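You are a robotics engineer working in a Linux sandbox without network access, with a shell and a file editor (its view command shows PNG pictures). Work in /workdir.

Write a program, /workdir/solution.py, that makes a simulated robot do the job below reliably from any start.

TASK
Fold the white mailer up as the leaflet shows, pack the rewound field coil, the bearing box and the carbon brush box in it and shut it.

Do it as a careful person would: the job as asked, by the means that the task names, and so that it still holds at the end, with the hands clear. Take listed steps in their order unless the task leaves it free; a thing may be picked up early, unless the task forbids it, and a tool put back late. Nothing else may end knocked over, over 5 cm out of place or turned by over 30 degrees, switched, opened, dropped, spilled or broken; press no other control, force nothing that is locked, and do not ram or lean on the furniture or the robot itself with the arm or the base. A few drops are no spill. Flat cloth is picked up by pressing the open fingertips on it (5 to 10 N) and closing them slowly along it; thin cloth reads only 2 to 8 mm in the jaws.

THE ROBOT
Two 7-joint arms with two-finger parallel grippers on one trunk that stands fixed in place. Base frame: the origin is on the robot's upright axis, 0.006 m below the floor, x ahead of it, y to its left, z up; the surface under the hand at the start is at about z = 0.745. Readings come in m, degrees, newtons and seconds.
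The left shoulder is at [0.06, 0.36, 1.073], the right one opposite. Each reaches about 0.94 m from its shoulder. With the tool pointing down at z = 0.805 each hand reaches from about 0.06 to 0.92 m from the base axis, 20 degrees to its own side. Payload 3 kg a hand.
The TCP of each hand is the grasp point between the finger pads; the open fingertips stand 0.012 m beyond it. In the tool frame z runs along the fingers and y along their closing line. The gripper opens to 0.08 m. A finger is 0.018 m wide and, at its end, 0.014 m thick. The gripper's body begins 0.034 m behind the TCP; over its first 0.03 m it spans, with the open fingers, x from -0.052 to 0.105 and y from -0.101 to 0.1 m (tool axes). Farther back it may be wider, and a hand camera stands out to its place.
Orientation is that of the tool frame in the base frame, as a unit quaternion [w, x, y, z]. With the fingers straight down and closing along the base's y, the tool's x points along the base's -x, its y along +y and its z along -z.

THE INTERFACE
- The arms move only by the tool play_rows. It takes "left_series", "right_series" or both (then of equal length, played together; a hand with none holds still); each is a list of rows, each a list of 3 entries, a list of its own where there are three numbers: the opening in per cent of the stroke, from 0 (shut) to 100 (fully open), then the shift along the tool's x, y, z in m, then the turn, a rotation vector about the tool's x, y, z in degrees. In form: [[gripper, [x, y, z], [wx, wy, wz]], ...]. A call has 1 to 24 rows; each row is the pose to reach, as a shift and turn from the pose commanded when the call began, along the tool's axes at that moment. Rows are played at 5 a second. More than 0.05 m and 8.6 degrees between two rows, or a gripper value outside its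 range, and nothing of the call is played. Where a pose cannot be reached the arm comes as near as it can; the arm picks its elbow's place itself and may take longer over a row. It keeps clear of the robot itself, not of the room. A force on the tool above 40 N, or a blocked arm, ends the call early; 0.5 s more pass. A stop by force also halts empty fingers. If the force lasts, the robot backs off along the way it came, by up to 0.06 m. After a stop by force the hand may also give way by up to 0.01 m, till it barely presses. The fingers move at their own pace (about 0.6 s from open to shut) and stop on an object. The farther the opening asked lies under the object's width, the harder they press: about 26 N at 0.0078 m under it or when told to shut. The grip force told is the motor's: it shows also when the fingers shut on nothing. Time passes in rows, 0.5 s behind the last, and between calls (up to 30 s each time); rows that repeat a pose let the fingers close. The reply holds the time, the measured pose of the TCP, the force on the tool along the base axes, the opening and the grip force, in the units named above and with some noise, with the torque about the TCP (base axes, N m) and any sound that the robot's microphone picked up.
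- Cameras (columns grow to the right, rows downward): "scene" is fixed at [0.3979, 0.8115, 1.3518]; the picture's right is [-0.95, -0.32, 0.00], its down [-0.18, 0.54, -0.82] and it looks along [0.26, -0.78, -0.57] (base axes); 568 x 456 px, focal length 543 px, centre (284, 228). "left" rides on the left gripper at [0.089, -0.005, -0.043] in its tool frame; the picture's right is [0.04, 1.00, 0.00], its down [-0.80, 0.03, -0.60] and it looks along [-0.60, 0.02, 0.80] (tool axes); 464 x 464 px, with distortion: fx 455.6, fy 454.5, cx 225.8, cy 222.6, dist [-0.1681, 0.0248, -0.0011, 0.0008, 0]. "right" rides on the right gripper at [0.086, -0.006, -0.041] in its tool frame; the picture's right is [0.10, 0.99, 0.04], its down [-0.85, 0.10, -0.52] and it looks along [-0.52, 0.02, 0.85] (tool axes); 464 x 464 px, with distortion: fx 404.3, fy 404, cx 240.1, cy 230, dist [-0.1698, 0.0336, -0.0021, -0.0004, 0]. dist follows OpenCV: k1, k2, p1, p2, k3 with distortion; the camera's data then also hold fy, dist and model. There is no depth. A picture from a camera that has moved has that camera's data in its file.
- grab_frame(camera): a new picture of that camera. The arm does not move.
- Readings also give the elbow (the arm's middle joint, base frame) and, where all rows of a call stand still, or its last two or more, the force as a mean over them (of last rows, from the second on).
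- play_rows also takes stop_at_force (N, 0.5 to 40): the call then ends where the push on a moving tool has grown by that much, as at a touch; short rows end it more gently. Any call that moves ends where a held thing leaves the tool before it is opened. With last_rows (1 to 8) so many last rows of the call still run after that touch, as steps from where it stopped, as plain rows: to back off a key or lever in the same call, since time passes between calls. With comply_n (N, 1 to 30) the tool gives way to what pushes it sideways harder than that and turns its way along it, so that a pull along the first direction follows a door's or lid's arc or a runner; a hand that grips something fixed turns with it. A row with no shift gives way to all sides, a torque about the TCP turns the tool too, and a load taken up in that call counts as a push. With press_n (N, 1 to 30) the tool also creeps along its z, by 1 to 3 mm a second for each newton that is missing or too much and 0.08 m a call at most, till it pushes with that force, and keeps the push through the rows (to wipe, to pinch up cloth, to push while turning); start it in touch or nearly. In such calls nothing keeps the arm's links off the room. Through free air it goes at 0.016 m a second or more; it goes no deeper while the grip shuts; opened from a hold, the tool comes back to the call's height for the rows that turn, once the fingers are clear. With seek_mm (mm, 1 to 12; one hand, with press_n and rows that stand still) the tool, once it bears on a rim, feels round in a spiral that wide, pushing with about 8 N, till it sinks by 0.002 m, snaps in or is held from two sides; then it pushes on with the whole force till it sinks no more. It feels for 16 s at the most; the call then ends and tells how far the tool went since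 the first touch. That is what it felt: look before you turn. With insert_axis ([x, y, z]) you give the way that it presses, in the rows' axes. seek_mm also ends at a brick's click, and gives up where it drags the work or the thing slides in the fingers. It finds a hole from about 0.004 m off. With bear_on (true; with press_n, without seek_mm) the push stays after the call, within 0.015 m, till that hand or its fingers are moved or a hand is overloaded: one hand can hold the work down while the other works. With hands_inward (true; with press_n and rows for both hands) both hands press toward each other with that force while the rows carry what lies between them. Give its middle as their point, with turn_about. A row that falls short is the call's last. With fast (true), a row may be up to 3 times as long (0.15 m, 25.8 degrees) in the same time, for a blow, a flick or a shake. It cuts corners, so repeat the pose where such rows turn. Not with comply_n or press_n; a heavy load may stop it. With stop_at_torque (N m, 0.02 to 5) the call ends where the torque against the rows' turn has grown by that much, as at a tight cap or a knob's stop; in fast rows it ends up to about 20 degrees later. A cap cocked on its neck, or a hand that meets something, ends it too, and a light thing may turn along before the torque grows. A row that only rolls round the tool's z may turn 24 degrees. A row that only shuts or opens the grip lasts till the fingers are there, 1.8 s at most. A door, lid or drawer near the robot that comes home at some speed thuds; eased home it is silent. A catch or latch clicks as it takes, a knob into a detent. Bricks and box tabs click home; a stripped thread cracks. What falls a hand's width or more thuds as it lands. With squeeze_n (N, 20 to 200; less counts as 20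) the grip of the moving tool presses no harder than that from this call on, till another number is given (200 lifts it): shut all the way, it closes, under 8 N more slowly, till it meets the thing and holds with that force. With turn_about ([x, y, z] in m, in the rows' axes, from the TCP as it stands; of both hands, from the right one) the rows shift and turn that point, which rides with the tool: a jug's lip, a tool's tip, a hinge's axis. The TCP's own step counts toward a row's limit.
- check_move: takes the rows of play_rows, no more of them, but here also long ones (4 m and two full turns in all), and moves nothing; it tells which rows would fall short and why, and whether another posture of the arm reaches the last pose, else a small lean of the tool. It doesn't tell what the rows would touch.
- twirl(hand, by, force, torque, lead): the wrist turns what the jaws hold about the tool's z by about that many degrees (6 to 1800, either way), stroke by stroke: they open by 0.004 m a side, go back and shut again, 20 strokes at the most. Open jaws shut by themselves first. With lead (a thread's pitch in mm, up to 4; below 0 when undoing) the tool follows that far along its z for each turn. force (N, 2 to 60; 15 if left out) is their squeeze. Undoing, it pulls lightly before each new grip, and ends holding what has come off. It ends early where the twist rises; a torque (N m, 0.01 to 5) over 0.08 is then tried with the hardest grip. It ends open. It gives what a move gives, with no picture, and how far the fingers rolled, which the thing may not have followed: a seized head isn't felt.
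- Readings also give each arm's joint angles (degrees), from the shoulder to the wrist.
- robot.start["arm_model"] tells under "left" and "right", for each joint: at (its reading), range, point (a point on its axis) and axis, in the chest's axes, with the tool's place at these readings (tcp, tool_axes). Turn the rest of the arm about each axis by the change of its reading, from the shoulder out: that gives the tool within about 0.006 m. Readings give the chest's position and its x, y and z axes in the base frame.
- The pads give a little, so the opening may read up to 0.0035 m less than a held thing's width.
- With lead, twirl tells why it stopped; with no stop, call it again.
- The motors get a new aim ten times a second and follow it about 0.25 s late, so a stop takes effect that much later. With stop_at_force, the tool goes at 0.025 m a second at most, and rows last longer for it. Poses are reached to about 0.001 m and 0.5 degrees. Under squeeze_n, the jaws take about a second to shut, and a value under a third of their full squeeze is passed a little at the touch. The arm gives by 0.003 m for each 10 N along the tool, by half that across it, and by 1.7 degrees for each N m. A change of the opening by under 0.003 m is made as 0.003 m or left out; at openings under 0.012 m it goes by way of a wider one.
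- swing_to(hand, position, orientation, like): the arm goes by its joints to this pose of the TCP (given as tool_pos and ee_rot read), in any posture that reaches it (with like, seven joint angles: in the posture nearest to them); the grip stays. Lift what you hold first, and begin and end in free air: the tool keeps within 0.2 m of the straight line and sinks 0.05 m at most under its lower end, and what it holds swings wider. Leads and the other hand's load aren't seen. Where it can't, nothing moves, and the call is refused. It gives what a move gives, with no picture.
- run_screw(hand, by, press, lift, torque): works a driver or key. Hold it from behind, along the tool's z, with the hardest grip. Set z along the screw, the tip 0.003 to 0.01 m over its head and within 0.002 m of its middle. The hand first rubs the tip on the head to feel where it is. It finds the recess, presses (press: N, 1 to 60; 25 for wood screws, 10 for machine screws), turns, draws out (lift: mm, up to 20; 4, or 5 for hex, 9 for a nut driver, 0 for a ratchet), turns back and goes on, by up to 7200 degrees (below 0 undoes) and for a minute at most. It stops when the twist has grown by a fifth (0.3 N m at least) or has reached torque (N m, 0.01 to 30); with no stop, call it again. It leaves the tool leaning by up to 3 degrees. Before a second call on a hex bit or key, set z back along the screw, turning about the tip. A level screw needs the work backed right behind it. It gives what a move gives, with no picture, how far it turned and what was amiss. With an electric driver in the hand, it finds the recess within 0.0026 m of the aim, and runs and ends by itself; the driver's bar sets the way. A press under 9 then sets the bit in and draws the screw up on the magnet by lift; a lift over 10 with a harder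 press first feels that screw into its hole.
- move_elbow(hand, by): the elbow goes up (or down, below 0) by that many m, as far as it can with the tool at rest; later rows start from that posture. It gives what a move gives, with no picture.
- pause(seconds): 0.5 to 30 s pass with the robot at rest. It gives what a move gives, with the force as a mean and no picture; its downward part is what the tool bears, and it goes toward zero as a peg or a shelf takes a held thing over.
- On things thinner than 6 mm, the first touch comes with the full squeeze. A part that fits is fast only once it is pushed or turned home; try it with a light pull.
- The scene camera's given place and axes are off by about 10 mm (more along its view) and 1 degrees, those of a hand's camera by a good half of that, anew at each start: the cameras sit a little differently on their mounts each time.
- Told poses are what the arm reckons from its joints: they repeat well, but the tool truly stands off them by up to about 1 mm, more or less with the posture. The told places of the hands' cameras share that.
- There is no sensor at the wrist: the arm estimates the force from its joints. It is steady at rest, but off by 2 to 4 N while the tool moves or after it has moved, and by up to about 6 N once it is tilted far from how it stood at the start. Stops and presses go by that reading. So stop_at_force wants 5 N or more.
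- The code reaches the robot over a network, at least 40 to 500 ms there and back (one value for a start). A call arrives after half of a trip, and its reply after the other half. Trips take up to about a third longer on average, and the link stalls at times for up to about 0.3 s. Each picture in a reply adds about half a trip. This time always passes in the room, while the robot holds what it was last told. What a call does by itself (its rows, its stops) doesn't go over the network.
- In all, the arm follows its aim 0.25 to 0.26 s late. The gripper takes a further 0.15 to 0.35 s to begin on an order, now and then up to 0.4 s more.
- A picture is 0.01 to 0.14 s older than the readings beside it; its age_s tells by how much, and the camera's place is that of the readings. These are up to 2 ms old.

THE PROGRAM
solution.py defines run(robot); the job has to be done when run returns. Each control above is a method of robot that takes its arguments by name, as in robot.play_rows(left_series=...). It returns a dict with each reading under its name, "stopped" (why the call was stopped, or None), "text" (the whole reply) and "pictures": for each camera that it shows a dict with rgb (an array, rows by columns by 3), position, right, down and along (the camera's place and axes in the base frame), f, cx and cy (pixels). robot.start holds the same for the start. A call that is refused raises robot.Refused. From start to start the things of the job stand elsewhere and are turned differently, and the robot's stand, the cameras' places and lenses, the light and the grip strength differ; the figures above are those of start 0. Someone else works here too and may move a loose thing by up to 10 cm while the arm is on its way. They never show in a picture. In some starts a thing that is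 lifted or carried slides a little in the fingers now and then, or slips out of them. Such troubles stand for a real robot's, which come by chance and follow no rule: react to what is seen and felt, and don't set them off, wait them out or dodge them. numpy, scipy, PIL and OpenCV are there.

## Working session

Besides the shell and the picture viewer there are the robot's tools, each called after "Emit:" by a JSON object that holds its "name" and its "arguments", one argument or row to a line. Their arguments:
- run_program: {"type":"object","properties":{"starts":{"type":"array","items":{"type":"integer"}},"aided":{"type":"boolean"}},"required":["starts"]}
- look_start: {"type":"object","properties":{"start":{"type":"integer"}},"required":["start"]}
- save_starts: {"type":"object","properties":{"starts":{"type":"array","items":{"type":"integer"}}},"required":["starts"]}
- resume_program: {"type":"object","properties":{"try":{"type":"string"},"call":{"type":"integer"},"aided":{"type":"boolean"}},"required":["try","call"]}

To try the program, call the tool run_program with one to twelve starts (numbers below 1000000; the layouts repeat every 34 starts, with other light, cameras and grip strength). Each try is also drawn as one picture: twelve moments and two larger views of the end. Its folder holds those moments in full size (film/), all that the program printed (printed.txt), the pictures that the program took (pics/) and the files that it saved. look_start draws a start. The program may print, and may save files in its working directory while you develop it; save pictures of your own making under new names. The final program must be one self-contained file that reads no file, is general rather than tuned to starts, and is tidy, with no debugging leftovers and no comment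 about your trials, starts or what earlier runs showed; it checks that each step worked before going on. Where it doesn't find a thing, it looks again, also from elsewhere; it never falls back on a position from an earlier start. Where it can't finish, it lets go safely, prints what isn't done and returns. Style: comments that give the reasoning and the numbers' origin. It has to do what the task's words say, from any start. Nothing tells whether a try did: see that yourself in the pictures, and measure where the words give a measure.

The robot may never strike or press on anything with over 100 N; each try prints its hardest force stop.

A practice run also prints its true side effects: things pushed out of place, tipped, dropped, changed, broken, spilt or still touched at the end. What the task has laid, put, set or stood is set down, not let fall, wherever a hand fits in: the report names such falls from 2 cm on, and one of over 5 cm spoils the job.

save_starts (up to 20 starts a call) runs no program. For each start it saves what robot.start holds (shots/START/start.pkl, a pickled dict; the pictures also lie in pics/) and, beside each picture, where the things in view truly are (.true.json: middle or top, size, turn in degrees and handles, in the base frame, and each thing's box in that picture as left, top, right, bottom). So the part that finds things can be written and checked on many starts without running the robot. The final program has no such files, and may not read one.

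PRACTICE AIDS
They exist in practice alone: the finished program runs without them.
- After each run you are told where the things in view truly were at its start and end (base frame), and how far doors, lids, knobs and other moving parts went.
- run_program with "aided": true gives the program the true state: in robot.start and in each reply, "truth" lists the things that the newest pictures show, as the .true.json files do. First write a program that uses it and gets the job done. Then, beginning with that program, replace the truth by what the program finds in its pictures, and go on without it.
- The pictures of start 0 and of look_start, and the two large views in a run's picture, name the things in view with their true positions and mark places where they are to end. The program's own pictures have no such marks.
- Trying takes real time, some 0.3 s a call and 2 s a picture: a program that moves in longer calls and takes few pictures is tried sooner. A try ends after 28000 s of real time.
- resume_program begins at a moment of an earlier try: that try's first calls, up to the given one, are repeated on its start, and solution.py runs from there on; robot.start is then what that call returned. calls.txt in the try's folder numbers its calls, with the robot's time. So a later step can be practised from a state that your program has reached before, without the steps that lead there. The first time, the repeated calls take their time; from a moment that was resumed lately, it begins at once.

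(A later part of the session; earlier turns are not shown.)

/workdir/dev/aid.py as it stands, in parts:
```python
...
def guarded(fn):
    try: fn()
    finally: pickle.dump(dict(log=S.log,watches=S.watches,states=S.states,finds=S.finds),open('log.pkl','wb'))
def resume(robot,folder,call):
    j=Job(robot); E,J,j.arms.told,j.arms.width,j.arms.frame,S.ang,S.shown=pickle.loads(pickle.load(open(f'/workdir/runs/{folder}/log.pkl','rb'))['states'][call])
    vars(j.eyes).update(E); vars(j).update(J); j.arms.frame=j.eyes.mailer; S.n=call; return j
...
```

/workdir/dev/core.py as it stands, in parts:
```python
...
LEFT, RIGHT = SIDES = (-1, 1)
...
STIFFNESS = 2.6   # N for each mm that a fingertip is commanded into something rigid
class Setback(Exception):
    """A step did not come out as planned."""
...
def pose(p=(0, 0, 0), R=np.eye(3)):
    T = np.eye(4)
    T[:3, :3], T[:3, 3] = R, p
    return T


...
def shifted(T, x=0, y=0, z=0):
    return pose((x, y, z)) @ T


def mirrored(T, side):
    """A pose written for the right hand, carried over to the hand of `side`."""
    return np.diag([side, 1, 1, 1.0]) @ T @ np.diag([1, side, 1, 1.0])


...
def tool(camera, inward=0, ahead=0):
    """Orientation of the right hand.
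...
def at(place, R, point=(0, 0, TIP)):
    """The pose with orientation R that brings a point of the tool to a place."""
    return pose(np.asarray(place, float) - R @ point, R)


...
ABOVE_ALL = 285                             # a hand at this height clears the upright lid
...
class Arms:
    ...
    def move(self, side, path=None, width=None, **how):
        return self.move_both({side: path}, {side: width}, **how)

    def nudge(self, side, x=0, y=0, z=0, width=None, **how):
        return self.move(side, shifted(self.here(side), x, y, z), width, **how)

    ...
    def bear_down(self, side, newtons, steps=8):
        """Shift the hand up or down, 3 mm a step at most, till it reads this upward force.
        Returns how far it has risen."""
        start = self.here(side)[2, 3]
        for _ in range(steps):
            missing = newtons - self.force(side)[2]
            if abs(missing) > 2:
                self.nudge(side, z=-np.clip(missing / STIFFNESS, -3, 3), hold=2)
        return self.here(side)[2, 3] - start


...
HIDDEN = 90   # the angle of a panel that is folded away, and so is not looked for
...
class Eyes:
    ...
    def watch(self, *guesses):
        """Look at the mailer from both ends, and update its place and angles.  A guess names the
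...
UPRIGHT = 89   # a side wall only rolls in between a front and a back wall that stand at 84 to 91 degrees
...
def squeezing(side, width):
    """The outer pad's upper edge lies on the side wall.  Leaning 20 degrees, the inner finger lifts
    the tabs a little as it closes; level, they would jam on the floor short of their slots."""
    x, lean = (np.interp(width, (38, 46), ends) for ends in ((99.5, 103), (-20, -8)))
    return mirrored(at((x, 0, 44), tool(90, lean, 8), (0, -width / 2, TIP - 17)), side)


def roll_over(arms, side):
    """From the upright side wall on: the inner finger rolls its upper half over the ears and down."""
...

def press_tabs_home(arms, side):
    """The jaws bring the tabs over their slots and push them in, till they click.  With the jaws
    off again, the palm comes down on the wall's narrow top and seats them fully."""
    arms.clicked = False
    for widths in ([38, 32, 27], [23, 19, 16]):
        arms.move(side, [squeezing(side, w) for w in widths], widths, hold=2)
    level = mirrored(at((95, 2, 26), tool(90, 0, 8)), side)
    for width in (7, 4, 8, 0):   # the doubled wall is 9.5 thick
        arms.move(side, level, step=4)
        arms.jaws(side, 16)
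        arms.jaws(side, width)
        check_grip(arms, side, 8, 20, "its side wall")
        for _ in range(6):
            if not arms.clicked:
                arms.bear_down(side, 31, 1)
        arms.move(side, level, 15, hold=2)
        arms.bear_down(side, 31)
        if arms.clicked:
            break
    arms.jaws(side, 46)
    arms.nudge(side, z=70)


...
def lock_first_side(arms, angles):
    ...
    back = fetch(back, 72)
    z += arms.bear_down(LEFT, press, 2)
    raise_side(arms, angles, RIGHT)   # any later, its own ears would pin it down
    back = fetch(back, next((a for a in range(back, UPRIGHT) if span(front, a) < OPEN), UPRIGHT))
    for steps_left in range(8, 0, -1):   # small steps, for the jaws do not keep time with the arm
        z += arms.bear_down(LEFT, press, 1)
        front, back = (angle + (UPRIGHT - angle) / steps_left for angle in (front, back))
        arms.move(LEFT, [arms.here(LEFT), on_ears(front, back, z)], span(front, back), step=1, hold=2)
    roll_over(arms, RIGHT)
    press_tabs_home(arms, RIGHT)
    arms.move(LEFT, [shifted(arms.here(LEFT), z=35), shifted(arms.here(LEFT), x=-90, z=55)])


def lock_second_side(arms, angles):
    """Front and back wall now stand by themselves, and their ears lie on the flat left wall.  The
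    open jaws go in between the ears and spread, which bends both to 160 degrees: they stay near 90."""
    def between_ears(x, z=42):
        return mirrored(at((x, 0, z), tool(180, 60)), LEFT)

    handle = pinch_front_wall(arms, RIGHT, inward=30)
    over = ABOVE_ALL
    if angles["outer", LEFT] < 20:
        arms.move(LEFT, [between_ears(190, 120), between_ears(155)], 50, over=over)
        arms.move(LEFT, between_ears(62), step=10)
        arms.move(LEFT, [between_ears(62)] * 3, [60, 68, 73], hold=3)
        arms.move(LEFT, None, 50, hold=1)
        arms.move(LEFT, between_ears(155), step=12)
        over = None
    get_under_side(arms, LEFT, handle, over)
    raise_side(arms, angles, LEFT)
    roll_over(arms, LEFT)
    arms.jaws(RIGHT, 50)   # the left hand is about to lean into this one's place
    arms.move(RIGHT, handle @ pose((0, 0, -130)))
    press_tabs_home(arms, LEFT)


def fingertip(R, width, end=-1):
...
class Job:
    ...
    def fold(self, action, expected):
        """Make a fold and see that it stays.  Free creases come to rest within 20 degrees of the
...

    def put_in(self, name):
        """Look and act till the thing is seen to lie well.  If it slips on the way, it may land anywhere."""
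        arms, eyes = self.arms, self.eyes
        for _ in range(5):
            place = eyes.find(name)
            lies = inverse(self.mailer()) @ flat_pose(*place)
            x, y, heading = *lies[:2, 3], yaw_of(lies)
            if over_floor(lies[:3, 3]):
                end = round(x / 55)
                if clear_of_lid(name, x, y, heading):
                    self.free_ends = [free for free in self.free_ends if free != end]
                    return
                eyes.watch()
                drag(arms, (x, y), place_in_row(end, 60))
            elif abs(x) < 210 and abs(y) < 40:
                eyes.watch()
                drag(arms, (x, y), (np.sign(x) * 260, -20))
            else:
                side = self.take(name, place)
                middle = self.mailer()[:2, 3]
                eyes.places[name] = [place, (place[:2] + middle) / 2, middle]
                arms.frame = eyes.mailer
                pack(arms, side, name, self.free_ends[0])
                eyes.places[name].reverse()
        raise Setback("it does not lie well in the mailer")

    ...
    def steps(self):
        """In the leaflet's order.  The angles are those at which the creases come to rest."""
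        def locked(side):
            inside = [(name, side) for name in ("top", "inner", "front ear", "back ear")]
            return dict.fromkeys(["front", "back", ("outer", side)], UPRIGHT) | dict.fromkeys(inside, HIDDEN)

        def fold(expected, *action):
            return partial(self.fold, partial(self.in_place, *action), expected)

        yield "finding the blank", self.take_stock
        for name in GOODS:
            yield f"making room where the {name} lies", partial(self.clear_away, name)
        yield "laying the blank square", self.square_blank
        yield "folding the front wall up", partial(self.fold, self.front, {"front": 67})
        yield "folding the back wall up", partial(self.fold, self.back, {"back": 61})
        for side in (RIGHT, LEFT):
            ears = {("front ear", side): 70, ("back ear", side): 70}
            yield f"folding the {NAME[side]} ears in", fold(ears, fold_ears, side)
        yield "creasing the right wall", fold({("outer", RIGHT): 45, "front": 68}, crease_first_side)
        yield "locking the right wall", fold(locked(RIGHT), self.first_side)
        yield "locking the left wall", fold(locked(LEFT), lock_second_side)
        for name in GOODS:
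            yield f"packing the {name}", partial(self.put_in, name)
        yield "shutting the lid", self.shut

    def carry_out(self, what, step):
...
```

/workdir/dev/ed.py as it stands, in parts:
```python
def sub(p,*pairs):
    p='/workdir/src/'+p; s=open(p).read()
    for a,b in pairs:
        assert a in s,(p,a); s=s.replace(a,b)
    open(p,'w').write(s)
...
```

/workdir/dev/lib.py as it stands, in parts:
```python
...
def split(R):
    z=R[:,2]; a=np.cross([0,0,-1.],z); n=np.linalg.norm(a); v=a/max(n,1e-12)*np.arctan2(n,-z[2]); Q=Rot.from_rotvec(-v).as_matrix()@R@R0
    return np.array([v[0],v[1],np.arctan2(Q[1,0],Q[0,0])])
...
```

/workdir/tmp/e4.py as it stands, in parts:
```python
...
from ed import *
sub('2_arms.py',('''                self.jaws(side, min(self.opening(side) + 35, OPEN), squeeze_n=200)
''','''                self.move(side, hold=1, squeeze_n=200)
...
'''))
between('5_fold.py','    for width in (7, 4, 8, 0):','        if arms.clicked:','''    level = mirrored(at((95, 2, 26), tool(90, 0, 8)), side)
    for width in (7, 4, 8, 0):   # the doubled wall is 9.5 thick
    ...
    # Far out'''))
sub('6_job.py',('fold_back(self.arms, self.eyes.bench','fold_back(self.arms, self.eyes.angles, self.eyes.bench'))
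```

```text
truly, at the end (base frame, m): white mailer left wall top middle [0.522, 0.098, 0.797], turned to 89.0 degrees (shut 90.0, open 0.0); white mailer right wall top middle [0.535, -0.092, 0.797], turned to 89.7 degrees (shut 90.0, open 0.0); white mailer left lid wing middle [0.522, 0.089, 0.771], turned to 92.4 degrees (shut 90.0, open 0.0); white mailer right lid wing middle [0.535, -0.084, 0.771], turned to 89.1 degrees (shut 90.0, open 0.0); white mailer left outer wall middle [0.521, 0.102, 0.766], turned to 89.6 degrees (shut 90.0, open 0.0); white mailer right outer wall middle [0.536, -0.095, 0.766], turned to 89.6 degrees (shut 90.0, open 0.0); white mailer left inner wall middle [0.522, 0.094, 0.766], turned to 90.3 degrees (shut 90.0, open 0.0); white mailer right inner wall middle [0.535, -0.088, 0.766], turned to 89.6 degrees (shut 90.0, open 0.0); white mailer lid middle [0.529, 0.003, 0.795], turned to 91.0 degrees (shut 90.0, open 0.0); white mailer front wall middle [0.467, -0.001, 0.765], turned to 89.2 degrees (shut 90.0, open 0.0); white mailer tuck flap middle [0.47, -0.001, 0.764], turned to 88.6 degrees (shut 90.0, open 0.0); white mailer back wall middle [0.589, 0.008, 0.766], turned to 91.2 degrees (shut 90.0, open 0.0)
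truly, parts that move: white mailer left front ear turns from 90 (shut) to 0 (open) degrees: -0 at the start, -0.1 to 160.6 on the way, 89.5 at the end; white mailer left inner wall turns from 90 (shut) to 0 (open) degrees: -0 at the start, -0 to 109.2 on the way, 90.3 at the end; white mailer left wall top turns from 90 (shut) to 0 (open) degrees: -0 at the start, -0.1 to 99.3 on the way, 89 at the end; white mailer left outer wall turns from 90 (shut) to 0 (open) degrees: -0 at the start, -2.1 to 90.4 on the way, 89.6 at the end; white mailer right outer wall turns from 90 (shut) to 0 (open) degrees: -0 at the start, -0.1 to 91.6 on the way, 89.6 at the end; white mailer right wall top turns from 90 (shut) to 0 (open) degrees: 0 at the start, -0.1 to 99.4 on the way, 89.7 at the end; white mailer right inner wall turns from 90 (shut) to 0 (open) degrees: 0 at the start, 0 to 107.5 on the way, 89.6 at the end; white mailer right front ear turns from 90 (shut) to 0 (open) degrees: -0 at the start, -0.2 to 132.8 on the way, 89.5 at the end
The mailer is folded, packed and shut.

start 316: the program ran to its end; ended at 838 s after 402 calls; force stops 0; side effects: none; picture: runs/110_start316/film.png
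truly, at the start (base frame, m): white mailer middle [0.647, 0.041, 0.749], turned 54.0 degrees; rewound field coil middle [0.789, -0.207, 0.757], turned -157.0 degrees; white mailer inside top [0.644, 0.043, 0.751], turned 54.0 degrees; bearing box middle [0.786, 0.26, 0.756], turned -150.0 degrees; carbon brush box middle [0.69, -0.367, 0.757], turned -164.0 degrees; white mailer right lid wing middle [0.564, 0.24, 0.749], turned to -0.0 degrees (shut 90.0, open 0.0); white mailer right back ear middle [0.646, 0.193, 0.749], turned to -0.0 degrees (shut 90.0, open 0.0); white mailer lid middle [0.499, 0.15, 0.749], turned to -0.0 degrees (shut 90.0, open 0.0); white mailer tuck flap middle [0.428, 0.202, 0.749], turned to 0.0 degrees (shut 90.0, open 0.0); white mailer back wall middle [0.572, 0.096, 0.749], turned to -0.0 degrees (shut 90.0, open 0.0); white mailer left inner wall middle [0.529, -0.12, 0.749], turned to -0.0 degrees (shut 90.0, open 0.0); white mailer left wall top middle [0.549, -0.092, 0.749], turned to -0.0 degrees (shut 90.0, open 0.0); white mailer left front ear middle [0.648, -0.112, 0.749], turned to -0.0 degrees (shut 90.0, open 0.0); white mailer right outer wall middle [0.724, 0.145, 0.749], turned to -0.0 degrees (shut 90.0, open 0.0); white mailer left outer wall middle [0.57, -0.064, 0.749], turned to 0.0 degrees (shut 90.0, open 0.0); white mailer right wall top middle [0.745, 0.173, 0.749], turned to -0.0 degrees (shut 90.0, open 0.0)
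truly, at the end (base frame, m): white mailer left wall top middle [0.556, 0.099, 0.812], turned to 89.1 degrees (shut 90.0, open 0.0); white mailer right wall top middle [0.573, -0.091, 0.812], turned to 90.2 degrees (shut 90.0, open 0.0); white mailer left lid wing middle [0.557, 0.089, 0.787], turned to 92.3 degrees (shut 90.0, open 0.0); white mailer right lid wing middle [0.573, -0.083, 0.787], turned to 89.1 degrees (shut 90.0, open 0.0); white mailer left outer wall middle [0.555, 0.102, 0.781], turned to 89.6 degrees (shut 90.0, open 0.0); white mailer right outer wall middle [0.574, -0.094, 0.781], turned to 89.6 degrees (shut 90.0, open 0.0); white mailer left inner wall middle [0.556, 0.095, 0.781], turned to 90.2 degrees (shut 90.0, open 0.0); white mailer right inner wall middle [0.573, -0.087, 0.781], turned to 89.2 degrees (shut 90.0, open 0.0); white mailer lid middle [0.565, 0.004, 0.81], turned to 91.0 degrees (shut 90.0, open 0.0); white mailer front wall middle [0.503, -0.002, 0.781], turned to 89.2 degrees (shut 90.0, open 0.0); white mailer tuck flap middle [0.506, -0.002, 0.78], turned to 88.6 degrees (shut 90.0, open 0.0); white mailer back wall middle [0.625, 0.009, 0.781], turned to 91.2 degrees (shut 90.0, open 0.0)
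truly, parts that move: white mailer right lid wing turns from 90 (shut) to 0 (open) degrees: -0 at the start, -0 to 172 on the way, 89.1 at the end; white mailer right back ear turns from 90 (shut) to 0 (open) degrees: -0 at the start, -0 to 136.2 on the way, 89.6 at the end; white mailer lid turns from 90 (shut) to 0 (open) degrees: -0 at the start, -0.7 to 91 on the way, 91 at the end; white mailer tuck flap turns from 90 (shut) to 0 (open) degrees: 0 at the start, -1.1 to 114.5 on the way, 88.6 at the end; white mailer back wall turns from 90 (shut) to 0 (open) degrees: -0 at the start, -0 to 91.2 on the way, 91.2 at the end; white mailer left inner wall turns from 90 (shut) to 0 (open) degrees: -0 at the start, -0.1 to 109.2 on the way, 90.2 at the end; white mailer left wall top turns from 90 (shut) to 0 (open) degrees: -0 at the start, -0.1 to 99.3 on the way, 89.1 at the end; white mailer left front ear turns from 90 (shut) to 0 (open) degrees: -0 at the start, -0.2 to 161 on the way, 89.5 at the end
While packing the rewound field coil: the right hand does not hold the rewound field coil
While packing the bearing box: the left hand does not hold the bearing box
The mailer is folded, packed and shut.

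start 317: the program ran to its end; ended at 725 s after 345 calls; force stops 0; side effects: none; picture: runs/110_start317/film.png
truly, at the start (base frame, m): white mailer middle [0.613, -0.105, 0.751], turned -169.0 degrees; rewound field coil middle [0.479, -0.269, 0.758], turned -55.0 degrees; white mailer inside top [0.613, -0.109, 0.752], turned -169.0 degrees; bearing box middle [0.788, 0.255, 0.758], turned 60.0 degrees; carbon brush box middle [0.547, -0.383, 0.758], turned 7.0 degrees; white mailer right lid wing middle [0.539, -0.308, 0.751], turned to 0.0 degrees (shut 90.0, open 0.0); white mailer right back ear middle [0.51, -0.219, 0.751], turned to -0.0 degrees (shut 90.0, open 0.0); white mailer right front ear middle [0.475, -0.038, 0.751], turned to -0.0 degrees (shut 90.0, open 0.0); white mailer lid middle [0.647, -0.287, 0.751], turned to 0.0 degrees (shut 90.0, open 0.0); white mailer front wall middle [0.595, -0.014, 0.751], turned to -0.0 degrees (shut 90.0, open 0.0); white mailer right wall top middle [0.451, -0.136, 0.751], turned to -0.0 degrees (shut 90.0, open 0.0); white mailer right inner wall middle [0.417, -0.143, 0.751], turned to -0.0 degrees (shut 90.0, open 0.0); white mailer right outer wall middle [0.485, -0.13, 0.751], turned to -0.0 degrees (shut 90.0, open 0.0); white mailer tuck flap middle [0.664, -0.373, 0.751], turned to 0.0 degrees (shut 90.0, open 0.0); white mailer back wall middle [0.63, -0.197, 0.751], turned to -0.1 degrees (shut 90.0, open 0.0); white mailer left front ear middle [0.716, 0.008, 0.751], turned to -0.0 degrees (shut 90.0, open 0.0)
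truly, at the end (base frame, m): white mailer right wall top middle [0.554, -0.085, 0.814], turned to 90.6 degrees (shut 90.0, open 0.0); white mailer left wall top middle [0.525, 0.103, 0.814], turned to 90.3 degrees (shut 90.0, open 0.0); white mailer right lid wing middle [0.553, -0.078, 0.789], turned to 89.0 degrees (shut 90.0, open 0.0); white mailer left lid wing middle [0.527, 0.094, 0.789], turned to 92.4 degrees (shut 90.0, open 0.0); white mailer right outer wall middle [0.554, -0.089, 0.782], turned to 89.6 degrees (shut 90.0, open 0.0); white mailer left outer wall middle [0.525, 0.106, 0.782], turned to 89.6 degrees (shut 90.0, open 0.0); white mailer right inner wall middle [0.553, -0.082, 0.783], turned to 88.8 degrees (shut 90.0, open 0.0); white mailer left inner wall middle [0.526, 0.099, 0.783], turned to 89.1 degrees (shut 90.0, open 0.0); white mailer lid middle [0.54, 0.009, 0.812], turned to 90.4 degrees (shut 90.0, open 0.0); white mailer tuck flap middle [0.481, 0.0, 0.782], turned to 89.2 degrees (shut 90.0, open 0.0); white mailer front wall middle [0.478, -0.001, 0.782], turned to 89.1 degrees (shut 90.0, open 0.0); white mailer back wall middle [0.6, 0.018, 0.782], turned to 91.2 degrees (shut 90.0, open 0.0)
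truly, parts that move: white mailer right lid wing turns from 90 (shut) to 0 (open) degrees: 0 at the start, 0 to 172 on the way, 89 at the end; white mailer right back ear turns from 90 (shut) to 0 (open) degrees: -0 at the start, -0.1 to 129.5 on the way, 89.6 at the end; white mailer right front ear turns from 90 (shut) to 0 (open) degrees: -0 at the start, -0.3 to 133.6 on the way, 89.5 at the end; white mailer lid turns from 90 (shut) to 0 (open) degrees: 0 at the start, -0.2 to 90.4 on the way, 90.4 at the end; white mailer front wall turns from 90 (shut) to 0 (open) degrees: -0 at the start, -0 to 134.2 on the way, 89.1 at the end; white mailer right wall top turns from 90 (shut) to 0 (open) degrees: -0 at the start, -0.1 to 99.3 on the way, 90.6 at the end; white mailer right inner wall turns from 90 (shut) to 0 (open) degrees: -0 at the start, -0 to 106.8 on the way, 88.8 at the end; white mailer right outer wall turns from 90 (shut) to 0 (open) degrees: -0 at the start, -0.3 to 92.5 on the way, 89.6 at the end
The mailer is folded, packed and shut.

start 318: the program ran to its end; ended at 755 s after 347 calls; force stops 1, the hardest at 40 N; side effects: none; picture: runs/110_start318/film.png
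truly, at the start (base frame, m): white mailer middle [0.532, 0.004, 0.742], turned -114.0 degrees; rewound field coil middle [0.575, -0.302, 0.748], turned 172.0 degrees; white mailer inside top [0.536, 0.003, 0.743], turned -114.0 degrees; bearing box middle [0.649, -0.182, 0.751], turned 135.0 degrees; carbon brush box middle [0.589, 0.324, 0.749], turned 16.0 degrees; white mailer left inner wall middle [0.613, 0.186, 0.742], turned to 0.0 degrees (shut 90.0, open 0.0); white mailer left wall top middle [0.599, 0.155, 0.742], turned to 0.0 degrees (shut 90.0, open 0.0); white mailer left outer wall middle [0.585, 0.123, 0.742], turned to 0.0 degrees (shut 90.0, open 0.0); white mailer left back ear middle [0.666, 0.079, 0.742], turned to 0.0 degrees (shut 90.0, open 0.0); white mailer left front ear middle [0.498, 0.154, 0.742], turned to -0.0 degrees (shut 90.0, open 0.0); white mailer left lid wing middle [0.746, 0.03, 0.742], turned to 0.0 degrees (shut 90.0, open 0.0); mailer leaflet middle [0.943, 0.06, 0.873], turned -88.0 degrees; white mailer back wall middle [0.617, -0.033, 0.742], turned to -0.0 degrees (shut 90.0, open 0.0); white mailer right lid wing middle [0.656, -0.172, 0.742], turned to -0.0 degrees (shut 90.0, open 0.0); white mailer right back ear middle [0.566, -0.145, 0.742], turned to 0.0 degrees (shut 90.0, open 0.0); white mailer right inner wall middle [0.451, -0.177, 0.742], turned to 0.0 degrees (shut 90.0, open 0.0)
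truly, at the end (base frame, m): white mailer right wall top middle [0.49, -0.093, 0.805], turned to 81.5 degrees (shut 90.0, open 0.0); white mailer left wall top middle [0.485, 0.097, 0.805], turned to 88.8 degrees (shut 90.0, open 0.0); white mailer right lid wing middle [0.49, -0.085, 0.779], turned to 89.1 degrees (shut 90.0, open 0.0); white mailer left lid wing middle [0.485, 0.088, 0.779], turned to 93.0 degrees (shut 90.0, open 0.0); white mailer left outer wall middle [0.485, 0.1, 0.773], turned to 89.6 degrees (shut 90.0, open 0.0); white mailer right outer wall middle [0.49, -0.097, 0.773], turned to 89.6 degrees (shut 90.0, open 0.0); white mailer right inner wall middle [0.49, -0.089, 0.775], turned to 97.8 degrees (shut 90.0, open 0.0); white mailer left inner wall middle [0.485, 0.093, 0.774], turned to 90.6 degrees (shut 90.0, open 0.0); white mailer lid middle [0.488, 0.002, 0.802], turned to 91.0 degrees (shut 90.0, open 0.0); white mailer front wall middle [0.426, 0.0, 0.773], turned to 89.1 degrees (shut 90.0, open 0.0); white mailer tuck flap middle [0.429, 0.0, 0.772], turned to 88.6 degrees (shut 90.0, open 0.0); white mailer back wall middle [0.548, 0.004, 0.773], turned to 91.2 degrees (shut 90.0, open 0.0)
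truly, parts that move: white mailer left inner wall turns from 90 (shut) to 0 (open) degrees: 0 at the start, 0 to 110.3 on the way, 90.6 at the end; white mailer left wall top turns from 90 (shut) to 0 (open) degrees: 0 at the start, -0.2 to 99.4 on the way, 88.8 at the end; white mailer left outer wall turns from 90 (shut) to 0 (open) degrees: 0 at the start, -0.8 to 90.4 on the way, 89.6 at the end; white mailer left back ear turns from 90 (shut) to 0 (open) degrees: 0 at the start, -0.3 to 160.3 on the way, 89.6 at the end; white mailer left front ear turns from 90 (shut) to 0 (open) degrees: -0 at the start, -0.7 to 159.7 on the way, 89.5 at the end; white mailer left lid wing turns from 90 (shut) to 0 (open) degrees: 0 at the start, -0.4 to 172 on the way, 93 at the end; white mailer back wall turns from 90 (shut) to 0 (open) degrees: -0 at the start, -0 to 91.2 on the way, 91.2 at the end; white mailer right lid wing turns from 90 (shut) to 0 (open) degrees: -0 at the start, -0 to 172 on the way, 89.1 at the end
While locking the right wall: stopped in row 3 (right hand): the force on the tool passed its limit at 40 N (the readings are from after the stop); the commanded pose is now the measured one
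The mailer is folded, packed and shut.

start 320: the program ran to its end; ended at 818 s after 346 calls; force stops 1, the hardest at 40 N; side effects: none; picture: runs/110_start320/film.png
truly, at the start (base frame, m): white mailer middle [0.563, 0.042, 0.748], turned -65.0 degrees; rewound field coil middle [0.783, -0.068, 0.756], turned 136.0 degrees; white mailer inside top [0.567, 0.044, 0.749], turned -65.0 degrees; bearing box middle [0.547, 0.369, 0.754], turned 136.0 degrees; carbon brush box middle [0.647, -0.248, 0.755], turned 66.0 degrees; white mailer left inner wall middle [0.479, 0.222, 0.748], turned to 0.0 degrees (shut 90.0, open 0.0); white mailer right inner wall middle [0.648, -0.138, 0.748], turned to 0.0 degrees (shut 90.0, open 0.0); white mailer right wall top middle [0.633, -0.107, 0.748], turned to 0.0 degrees (shut 90.0, open 0.0); white mailer right front ear middle [0.532, -0.108, 0.748], turned to -0.0 degrees (shut 90.0, open 0.0); white mailer left wall top middle [0.493, 0.191, 0.748], turned to 0.0 degrees (shut 90.0, open 0.0); white mailer right outer wall middle [0.618, -0.076, 0.748], turned to 0.0 degrees (shut 90.0, open 0.0); white mailer left outer wall middle [0.508, 0.16, 0.748], turned to 0.0 degrees (shut 90.0, open 0.0); white mailer left back ear middle [0.594, 0.192, 0.748], turned to 0.0 degrees (shut 90.0, open 0.0); white mailer left front ear middle [0.428, 0.114, 0.748], turned to -0.0 degrees (shut 90.0, open 0.0); white mailer right back ear middle [0.698, -0.03, 0.748], turned to 0.0 degrees (shut 90.0, open 0.0); white mailer left lid wing middle [0.684, 0.221, 0.748], turned to 0.0 degrees (shut 90.0, open 0.0)
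truly, at the end (base frame, m): white mailer right wall top middle [0.55, -0.091, 0.811], turned to 89.2 degrees (shut 90.0, open 0.0); white mailer left wall top middle [0.533, 0.098, 0.811], turned to 89.9 degrees (shut 90.0, open 0.0); white mailer right lid wing middle [0.549, -0.082, 0.786], turned to 92.6 degrees (shut 90.0, open 0.0); white mailer left lid wing middle [0.534, 0.089, 0.786], turned to 92.4 degrees (shut 90.0, open 0.0); white mailer right outer wall middle [0.55, -0.095, 0.78], turned to 89.6 degrees (shut 90.0, open 0.0); white mailer left outer wall middle [0.533, 0.102, 0.78], turned to 89.6 degrees (shut 90.0, open 0.0); white mailer right inner wall middle [0.55, -0.088, 0.78], turned to 90.1 degrees (shut 90.0, open 0.0); white mailer left inner wall middle [0.534, 0.095, 0.78], turned to 89.5 degrees (shut 90.0, open 0.0); white mailer lid middle [0.542, 0.004, 0.809], turned to 90.3 degrees (shut 90.0, open 0.0); white mailer tuck flap middle [0.483, -0.002, 0.78], turned to 89.4 degrees (shut 90.0, open 0.0); white mailer front wall middle [0.48, -0.002, 0.779], turned to 89.1 degrees (shut 90.0, open 0.0); white mailer back wall middle [0.602, 0.009, 0.78], turned to 91.2 degrees (shut 90.0, open 0.0)
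truly, parts that move: white mailer left inner wall turns from 90 (shut) to 0 (open) degrees: 0 at the start, 0 to 106.9 on the way, 89.5 at the end; white mailer right inner wall turns from 90 (shut) to 0 (open) degrees: 0 at the start, 0 to 110.6 on the way, 90.1 at the end; white mailer right wall top turns from 90 (shut) to 0 (open) degrees: 0 at the start, -0.1 to 99.3 on the way, 89.2 at the end; white mailer right front ear turns from 90 (shut) to 0 (open) degrees: -0 at the start, -0.1 to 133.4 on the way, 89.5 at the end; white mailer left wall top turns from 90 (shut) to 0 (open) degrees: 0 at the start, -0.1 to 99.3 on the way, 89.9 at the end; white mailer right outer wall turns from 90 (shut) to 0 (open) degrees: 0 at the start, -0.1 to 92.3 on the way, 89.6 at the end; white mailer left outer wall turns from 90 (shut) to 0 (open) degrees: 0 at the start, -0.6 to 90.4 on the way, 89.6 at the end; white mailer left back ear turns from 90 (shut) to 0 (open) degrees: 0 at the start, 0 to 159.2 on the way, 89.5 at the end
While making room where the bearing box lies: the left hand does not hold the bearing box
The mailer is folded, packed and shut.
```

```bash
cd /workdir; ls runs/110_start318/pics | grep png | tr '\n' ' '; echo; awk 'NR>1{printf "%s:%.1f%s ", $1, $2-p, ($4=="play_rows"?"":"("$4")")} {p=$2}' runs/110_start318/calls.txt | fold -w 200 | sed -n 8,14p; echo; awk '/lock_first_side/{f=1} f{print} /lock_second/{exit}' runs/109_start91/out.txt | cut -c1-200 | tail -32
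```

```text
000_left.png 000_right.png 000_scene.png 002_left.png 003_right.png 006_left.png 007_right.png 009_left.png 010_right.png 021_right.png 037_right.png 054_left.png 071_left.png 072_right.png 089_left.png 090_right.png 093_left.png 094_right.png 096_left.png 097_right.png 099_left.png 100_right.png 103_left.png 104_right.png 118_left.png 119_right.png 148_left.png 149_right.png 163_left.png 164_right.png 179_left.png 180_right.png 200_left.png 201_right.png 251_left.png 252_right.png 296_left.png 297_right.png 301_right.png 314_left.png 317_right.png 331_left.png 334_left.png 348_left.png 351_left.png 352_right.png 394_left.png 395_right.png 
 147:0.2(grab_frame) 148:5.6 149:1.4 150:2.0 151:6.2 152:2.2 153:1.5 154:1.2 155:1.4 156:5.5 157:2.6 158:4.0 159:3.6 160:1.9 161:1.6 162:1.2 163:5.4 164:1.4 165:0.2(grab_frame) 166:0.1(grab_frame) 167
:1.9(swing_to) 168:8.0 169:3.5 170:1.2 171:1.2 172:1.2 173:1.2 174:1.2 175:1.3 176:3.0 177:5.4 178:1.2 179:2.3 180:1.2 181:1.6 182:2.0 183:1.6 184:1.6 185:1.7 186:1.6 187:1.6 188:1.6 189:1.5 190:5.4 1
91:1.9 192:0.8 193:1.7 194:1.5 195:0.9 196:1.2 197:1.4 198:1.2 199:1.3 200:1.2 201:1.7 202:1.0 203:1.6 204:2.4 205:4.4 206:1.0 207:2.3 208:2.4 209:5.0 210:3.2(swing_to) 211:3.6 212:0.1(grab_frame) 213
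:0.2(grab_frame) 214:8.9 215:1.4 216:1.8 217:5.8 218:2.2 219:2.7 220:2.4 221:2.2 222:2.2 223:2.8 224:1.5 225:1.2 226:1.4 227:5.4 228:1.5 229:5.5 230:1.8 231:2.0 232:1.5 233:0.8 234:1.6 235:1.2 236:0.8
 237:1.2 238:1.7 239:1.2 240:1.4 241:1.2 242:1.2 243:1.2 244:1.3 245:1.2 246:1.2 247:1.2 248:1.2 249:1.2 250:1.3 251:2.6 252:1.5 253:4.0 254:0.1(grab_frame) 255:0.2(grab_frame) 256:2.1(swing_to) 257:4
.6 258:0.2(grab_frame) 259:2.3 260:1.8 261:2.8 262:1.5 263:5.1 264:1.4 265:3.2 266:1.1 267:0.8 268:1.4 269:1.8 270:4.2 271:0.1(grab_frame) 272:4.0 273:0.1(grab_frame) 274:2.4 275:1.8 276:3.2 277:1.4 2
78:5.4 279:1.9 280:1.4 281:3.1 282:1.0 283:0.8 284:1.4 285:1.9 286:4.4 287:0.1(grab_frame) 288:3.4 289:0.1(grab_frame) 290:3.2 291:1.8 292:2.8 293:1.4 294:5.4 295:1.0 296:1.5 297:2.8 298:1.1 299:0.8 3

193 lock_first_side:88 L[-96,1,67 F-2,0,14 g49.4] B=89 F=88
194 roll_over:6 R[124,1,93 F2,2,1 g45.6] box 1,1,2/0,0,0 lbe=70 lfe=75 rt=16
195 roll_over:7 R[81,4,24 F-1,1,2 g45.9] box 1,1,0/0,0,0 lbe=67 lfe=72 ri=44 rt=99
   ! 196 {'stopped': 'stopped in row 6 (right hand): the held thing left the tool; the commanded pose is now the measured one'}
197 press_tabs_home:16 R[93,4,24 F2,0,0 g27.0] box -1,1,0/0,0,0 lbe=70 ri=91 rt=78 ro=89 rfe=90
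   ! 198 {'stopped': 'stopped in row 5 (right hand): the held thing left the tool; the commanded pose is now the measured one'}
199 press_tabs_home:16 R[97,3,26 F0,0,0 g15.7/8N] lfe=75 ri=109 rt=71
200 press_tabs_home:19 R[95,2,27 F0,-1,0 g17.0] ri=103 rt=76
201 press_tabs_home:20 R[95,2,27 F0,-1,0 g17.0] 
202 press_tabs_home:21 R[95,2,26 F1,0,1 g9.5/26N] box 0,1,0/0,0,0 
203 bear_down:93 R[95,2,26 F2,-1,7 g9.5/26N] 
204 bear_down:93 R[95,2,26 F4,-3,16 g9.5/26N] 
205 bear_down:93 R[95,2,26 F5,-5,24 g9.5/26N] 
   ! 206 {'heard': 'click, click'}
206 bear_down:93 R[95,2,25 F6,-6,29 g9.5/27N] ri=100 rt=81
207 press_tabs_home:26 R[95,2,26 F0,0,1 g15.4] 
208 bear_down:93 R[95,2,23 F0,-1,0 g15.4] 
209 bear_down:93 R[94,2,22 F0,-2,5 g15.4] 
210 bear_down:93 R[94,2,22 F-2,-4,13 g15.4] ri=93 rt=86
211 bear_down:93 R[93,2,22 F0,-6,20 g15.4] ri=90 rt=90
212 bear_down:93 R[93,2,22 F1,-8,28 g15.4] 
213 bear_down:93 R[93,2,22 F0,-7,30 g15.4] 
214 press_tabs_home:30 R[93,1,22 F0,0,0 g46.4] 
215 press_tabs_home:31 R[95,4,80 F0,-1,1 g46.4] 
216 lock_first_side:91 L[-185,0,117 F2,2,0 g49.7] 
218 views_from:86 L[-169,-31,297 F1,0,-1 g79.9] R[169,-30,299 F1,0,0 g79.9] lbe=66 lfe=70
   ~ 221 right 81,-40,-50,146,-29,63,-22 > 33,-26,-6,147,2,56,-47 0.2,-0.5,0.1
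== 221 watch q0.62 2s moved -1,-1,-0d err 1.2,1.4,-0.1/-0.0 F=89 B=88 lbe=71(66) rfe=90 rbe=90 ro=90 rt=90 ri=90
222 pinch_front_wall:45 R[59,-63,67 F1,1,3 g69.9] box 1,1,0/0,0,0 
223 pinch_front_wall:46 R[58,-63,43 F0,0,0 g69.9] 
224 pinch_front_wall:47 R[59,-63,43 F0,0,0 g3.0/41N] box 1,-1,0/0,0,0 
226 lock_second_side:3 L[-154,0,41 F1,0,-1 g49.7] 
```

```bash
cd /workdir && python3 - <<'E'
import sys; sys.path.insert(0,'dev')
from ed import sub
sub('2_arms.py',('''            if abs(missing) > 2:
                self.nudge(side, z=-np.clip(missing / STIFFNESS, -3, 3), hold=2)
''','''            if abs(missing) > 2:
                with suppress(Setback):   # card that snaps home may jolt the hand into a stop by force
                    self.nudge(side, z=-np.clip(missing / STIFFNESS, -3, 3), hold=2)
'''))
sub('5_fold.py',('''def press_tabs_home(arms, side):
    """The jaws bring the tabs over their slots and push them in, till they click.  With the jaws
    off again, the palm comes down on the wall's narrow top and seats them fully."""
    arms.clicked = False
    for widths in ([38, 32, 27], [23, 19, 16]):
        arms.move(side, [squeezing(side, w) for w in widths], widths, hold=2)
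    level = mirrored(at((95, 2, 26), tool(90, 0, 8)), side)
''','''def bring_tabs_over_slots(arms, side):
    arms.clicked = False
    for widths in ([38, 32, 27], [23, 19, 16]):
        arms.move(side, [squeezing(side, w) for w in widths], widths, hold=2)


def press_tabs_home(arms, side, over=None):
    """The jaws push the tabs into their slots, till they click.  With the jaws off again, the palm
    comes down on the wall's narrow top and seats them fully."""
    level = mirrored(at((95, 2, 26), tool(90, 0, 8)), side)
    if over:
        arms.move(side, shifted(level, z=70), 46, over=over)
'''),
('''    roll_over(arms, RIGHT)
    press_tabs_home(arms, RIGHT)
''','''    roll_over(arms, RIGHT)
    bring_tabs_over_slots(arms, RIGHT)
    press_tabs_home(arms, RIGHT)
'''),
('''    arms.move(RIGHT, handle @ pose((0, 0, -130)))
    press_tabs_home(arms, LEFT)
''','''    arms.move(RIGHT, handle @ pose((0, 0, -130)))
    bring_tabs_over_slots(arms, LEFT)
    press_tabs_home(arms, LEFT)
'''))
sub('6_job.py',('''    def put_in(self, name):
''','''    def lock(self, side, action):
        inside = dict.fromkeys([(name, side) for name in ("top", "inner", "front ear", "back ear")], HIDDEN)
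        self.fold(partial(self.in_place, action), dict.fromkeys(["front", "back", ("outer", side)], UPRIGHT) | inside)
        if self.setbacks:   # the wall stands, but the pressing may have been cut short
            press_tabs_home(self.arms, side, ABOVE_ALL)
            self.eyes.watch()

    def put_in(self, name):
'''),
('''        def locked(side):
            inside = [(name, side) for name in ("top", "inner", "front ear", "back ear")]
            return dict.fromkeys(["front", "back", ("outer", side)], UPRIGHT) | dict.fromkeys(inside, HIDDEN)

''',''),
('fold(locked(RIGHT), self.first_side)','partial(self.lock, RIGHT, self.first_side)'),
('fold(locked(LEFT), lock_second_side)','partial(self.lock, LEFT, lock_second_side)'))
E
./build; grep "== .* watch" runs/109_start91/out.txt | cut -c1-120; grep "== .* watch" runs/109_start142/out.txt | cut -c1-120
cat > solution.py <<'F'
import sys; sys.path.insert(0,'/workdir/dev')
import core, aid, re
def run(robot):
    call=[int(l.split()[1]) for l in open('/workdir/runs/109_start91/out.txt') if re.match(r'== \d+ watch.* ro=',l)][0]
    j=aid.resume(robot,'109_start91',call)
    done=set(); plain=j.arms.bear_down
    def bear(side,n,steps=8):
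        if n==31 and side not in done and (j.arms.clicked or side==core.LEFT):
            done.add(side); raise core.Setback('test')
        return plain(side,n,steps)
    j.arms.bear_down=bear
    aid.guarded(lambda:all(j.carry_out(*s) for s in list(j.steps())[10:12]))
F
```

```text
== 90 watch q0.95 0s moved 0,-1,-0d err 0.4,1.4,-0.1/0.1 
== 102 watch q0.80 1s moved 0,1,-0d err 0.0,1.0,-0.1/-0.1 F=69
== 127 watch q0.63 1s moved -1,-5,0d err -0.1,1.2,-0.1/-0.2 B=63
== 140 watch q0.68 1s moved -1,1,0d err 0.6,1.6,-0.1/-0.3 F=60 B=53 rfe=70 rbe=68
== 153 watch q0.71 2s moved 0,0,0d err 0.2,1.3,-0.1/-0.3 lfe=73 lbe=70
== 172 watch q0.67 2s moved 0,-1,-0d err 1.5,1.7,-0.1/-0.2 F=70 lbe=64 ro=48
== 221 watch q0.62 2s moved -1,-1,-0d err 1.2,1.4,-0.1/-0.0 F=89 B=88 lbe=71(66) rfe=90 rbe=90 ro=90 rt=90 ri=90
== 258 watch q0.56 2s moved -2,-2,0d err 1.1,1.0,-0.1/-0.1 lfe=90 lbe=90 lo=91 lt=90 li=90
== 338 watch q0.55 0s moved 0,0,0d err 1.1,1.3,-0.1/-0.2 
== 380 watch q0.79 1s moved 1,0,0d err 1.3,0.8,-0.1/-0.5 L=91 T=90 lw=90 rw=90
== 101 watch q0.98 0s moved 0,0,-0d err -0.8,0.1,-0.6/0.4 
== 113 watch q0.90 1s moved 0,2,-0d err -0.7,0.4,-0.6/0.3 F=68
== 137 watch q0.78 1s moved 1,-2,0d err -0.8,0.9,-0.6/-0.2 B=65
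== 150 watch q0.81 1s moved -1,2,0d err -1.3,0.9,-0.6/0.7 F=61 B=52 rfe=70 rbe=63
== 163 watch q0.85 2s moved 0,1,-0d err -1.5,0.0,-0.6/-0.2 lfe=79 lbe=75
== 182 watch q0.74 2s moved -3,4,1d err -0.1,0.7,-0.6/0.5 lfe=80(76) ro=56(47)
== 189 watch q0.87 1s moved 1,1,0d err -0.6,0.6,-0.6/0.2 F=69 lfe=80(76) ro=44
== 233 watch q0.79 2s moved 0,0,-0d err -0.9,0.9,-0.6/0.4 F=92 B=89 lfe=80(75) lbe=72(68) rfe=90 rbe=90 ro=90 rt=90 ri=9
== 274 watch q0.78 1s moved 2,1,-0d err -0.7,0.0,-0.6/0.8 F=94(89) lfe=90 lbe=90 lo=90 lt=90 li=90
== 327 watch q0.82 0s moved 0,0,-0d err -0.7,0.4,-0.6/0.8 F=94(89)
== 369 watch q0.90 1s moved 1,-1,1d err -1.7,1.3,-0.6/0.2 F=94(89) L=91 T=90 lw=90(94) rw=90
```

Emit:
{"name": "resume_program", "arguments": {
  "try": "109_start91",
  "call": 172,
  "aided": true
}}

```text
start 91: the program ran to its end; ended at 641 s after 113 calls; force stops 0; side effects: none; picture: runs/111_start91/film.png
truly, at the start (base frame, m): white mailer middle [0.564, 0.174, 0.751], turned 113.0 degrees; rewound field coil middle [0.597, -0.23, 0.758], turned -149.0 degrees; white mailer inside top [0.56, 0.173, 0.752], turned 113.0 degrees; bearing box middle [0.393, 0.496, 0.757], turned 56.0 degrees; carbon brush box middle [0.38, -0.117, 0.758], turned -14.0 degrees; white mailer right inner wall middle [0.487, 0.358, 0.751], turned to -0.0 degrees (shut 90.0, open 0.0); white mailer right wall top middle [0.5, 0.326, 0.751], turned to -0.0 degrees (shut 90.0, open 0.0); white mailer right outer wall middle [0.514, 0.294, 0.751], turned to -0.0 degrees (shut 90.0, open 0.0); white mailer right front ear middle [0.601, 0.323, 0.751], turned to -0.0 degrees (shut 90.0, open 0.0); white mailer right back ear middle [0.432, 0.252, 0.751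], turned to -0.0 degrees (shut 90.0, open 0.0); white mailer front wall middle [0.65, 0.21, 0.751], turned to -0.0 degrees (shut 90.0, open 0.0); white mailer left lid wing middle [0.435, 0.001, 0.751], turned to -0.0 degrees (shut 90.0, open 0.0); white mailer right lid wing middle [0.35, 0.205, 0.751], turned to -0.0 degrees (shut 90.0, open 0.0); white mailer back wall middle [0.478, 0.138, 0.751], turned to -0.0 degrees (shut 90.0, open 0.0); white mailer left back ear middle [0.526, 0.026, 0.751], turned to -0.0 degrees (shut 90.0, open 0.0); white mailer tuck flap middle [0.313, 0.069, 0.751], turned to 0.0 degrees (shut 90.0, open 0.0)
truly, at the end (base frame, m): white mailer middle [0.434, 0.005, 0.751], turned -86.0 degrees; rewound field coil middle [0.632, -0.332, 0.758], turned -180.0 degrees; white mailer inside top [0.438, 0.006, 0.752], turned -86.0 degrees; bearing box middle [0.393, 0.496, 0.757], turned 56.0 degrees; carbon brush box middle [0.396, -0.417, 0.758], turned 0.0 degrees; white mailer left lid wing middle [0.49, 0.12, 0.875], turned to 0.1 degrees (shut 90.0, open 0.0); white mailer right lid wing middle [0.505, -0.101, 0.875], turned to -0.2 degrees (shut 90.0, open 0.0); white mailer tuck flap middle [0.499, 0.01, 0.961], turned to 0.0 degrees (shut 90.0, open 0.0); white mailer left wall top middle [0.428, 0.1, 0.814], turned to 89.8 degrees (shut 90.0, open 0.0); white mailer right wall top middle [0.441, -0.09, 0.814], turned to 89.7 degrees (shut 90.0, open 0.0); white mailer lid middle [0.498, 0.009, 0.874], turned to -0.2 degrees (shut 90.0, open 0.0); white mailer left outer wall middle [0.428, 0.104, 0.782], turned to 89.6 degrees (shut 90.0, open 0.0); white mailer left front ear middle [0.394, 0.098, 0.781], turned to 89.5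 degrees (shut 90.0, open 0.0); white mailer right outer wall middle [0.441, -0.093, 0.782], turned to 89.6 degrees (shut 90.0, open 0.0); white mailer right front ear middle [0.406, -0.092, 0.781], turned to 89.5 degrees (shut 90.0, open 0.0); white mailer left inner wall middle [0.428, 0.097, 0.783], turned to 89.5 degrees (shut 90.0, open 0.0)
truly, parts that move: white mailer right inner wall turns from 90 (shut) to 0 (open) degrees: -0 at the start, -0.1 to 108.6 on the way, 89.6 at the end; white mailer right wall top turns from 90 (shut) to 0 (open) degrees: -0 at the start, -0.1 to 99.3 on the way, 89.7 at the end; white mailer right outer wall turns from 90 (shut) to 0 (open) degrees: -0 at the start, -0.2 to 92.2 on the way, 89.6 at the end; white mailer right front ear turns from 90 (shut) to 0 (open) degrees: -0 at the start, -0.2 to 133.6 on the way, 89.5 at the end; white mailer right back ear turns from 90 (shut) to 0 (open) degrees: -0 at the start, -1.1 to 129.3 on the way, 89.5 at the end; white mailer front wall turns from 90 (shut) to 0 (open) degrees: -0 at the start, -0 to 134.2 on the way, 89.3 at the end; white mailer left lid wing turns from 90 (shut) to 0 (open) degrees: -0 at the start, -0 to 1.3 on the way, 0.1 at the end; white mailer right lid wing turns from 90 (shut) to 0 (open) degrees: -0 at the start, -0.5 to 3 on the way, -0.2 at the end
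While locking the right wall: test
While locking the left wall: test
```

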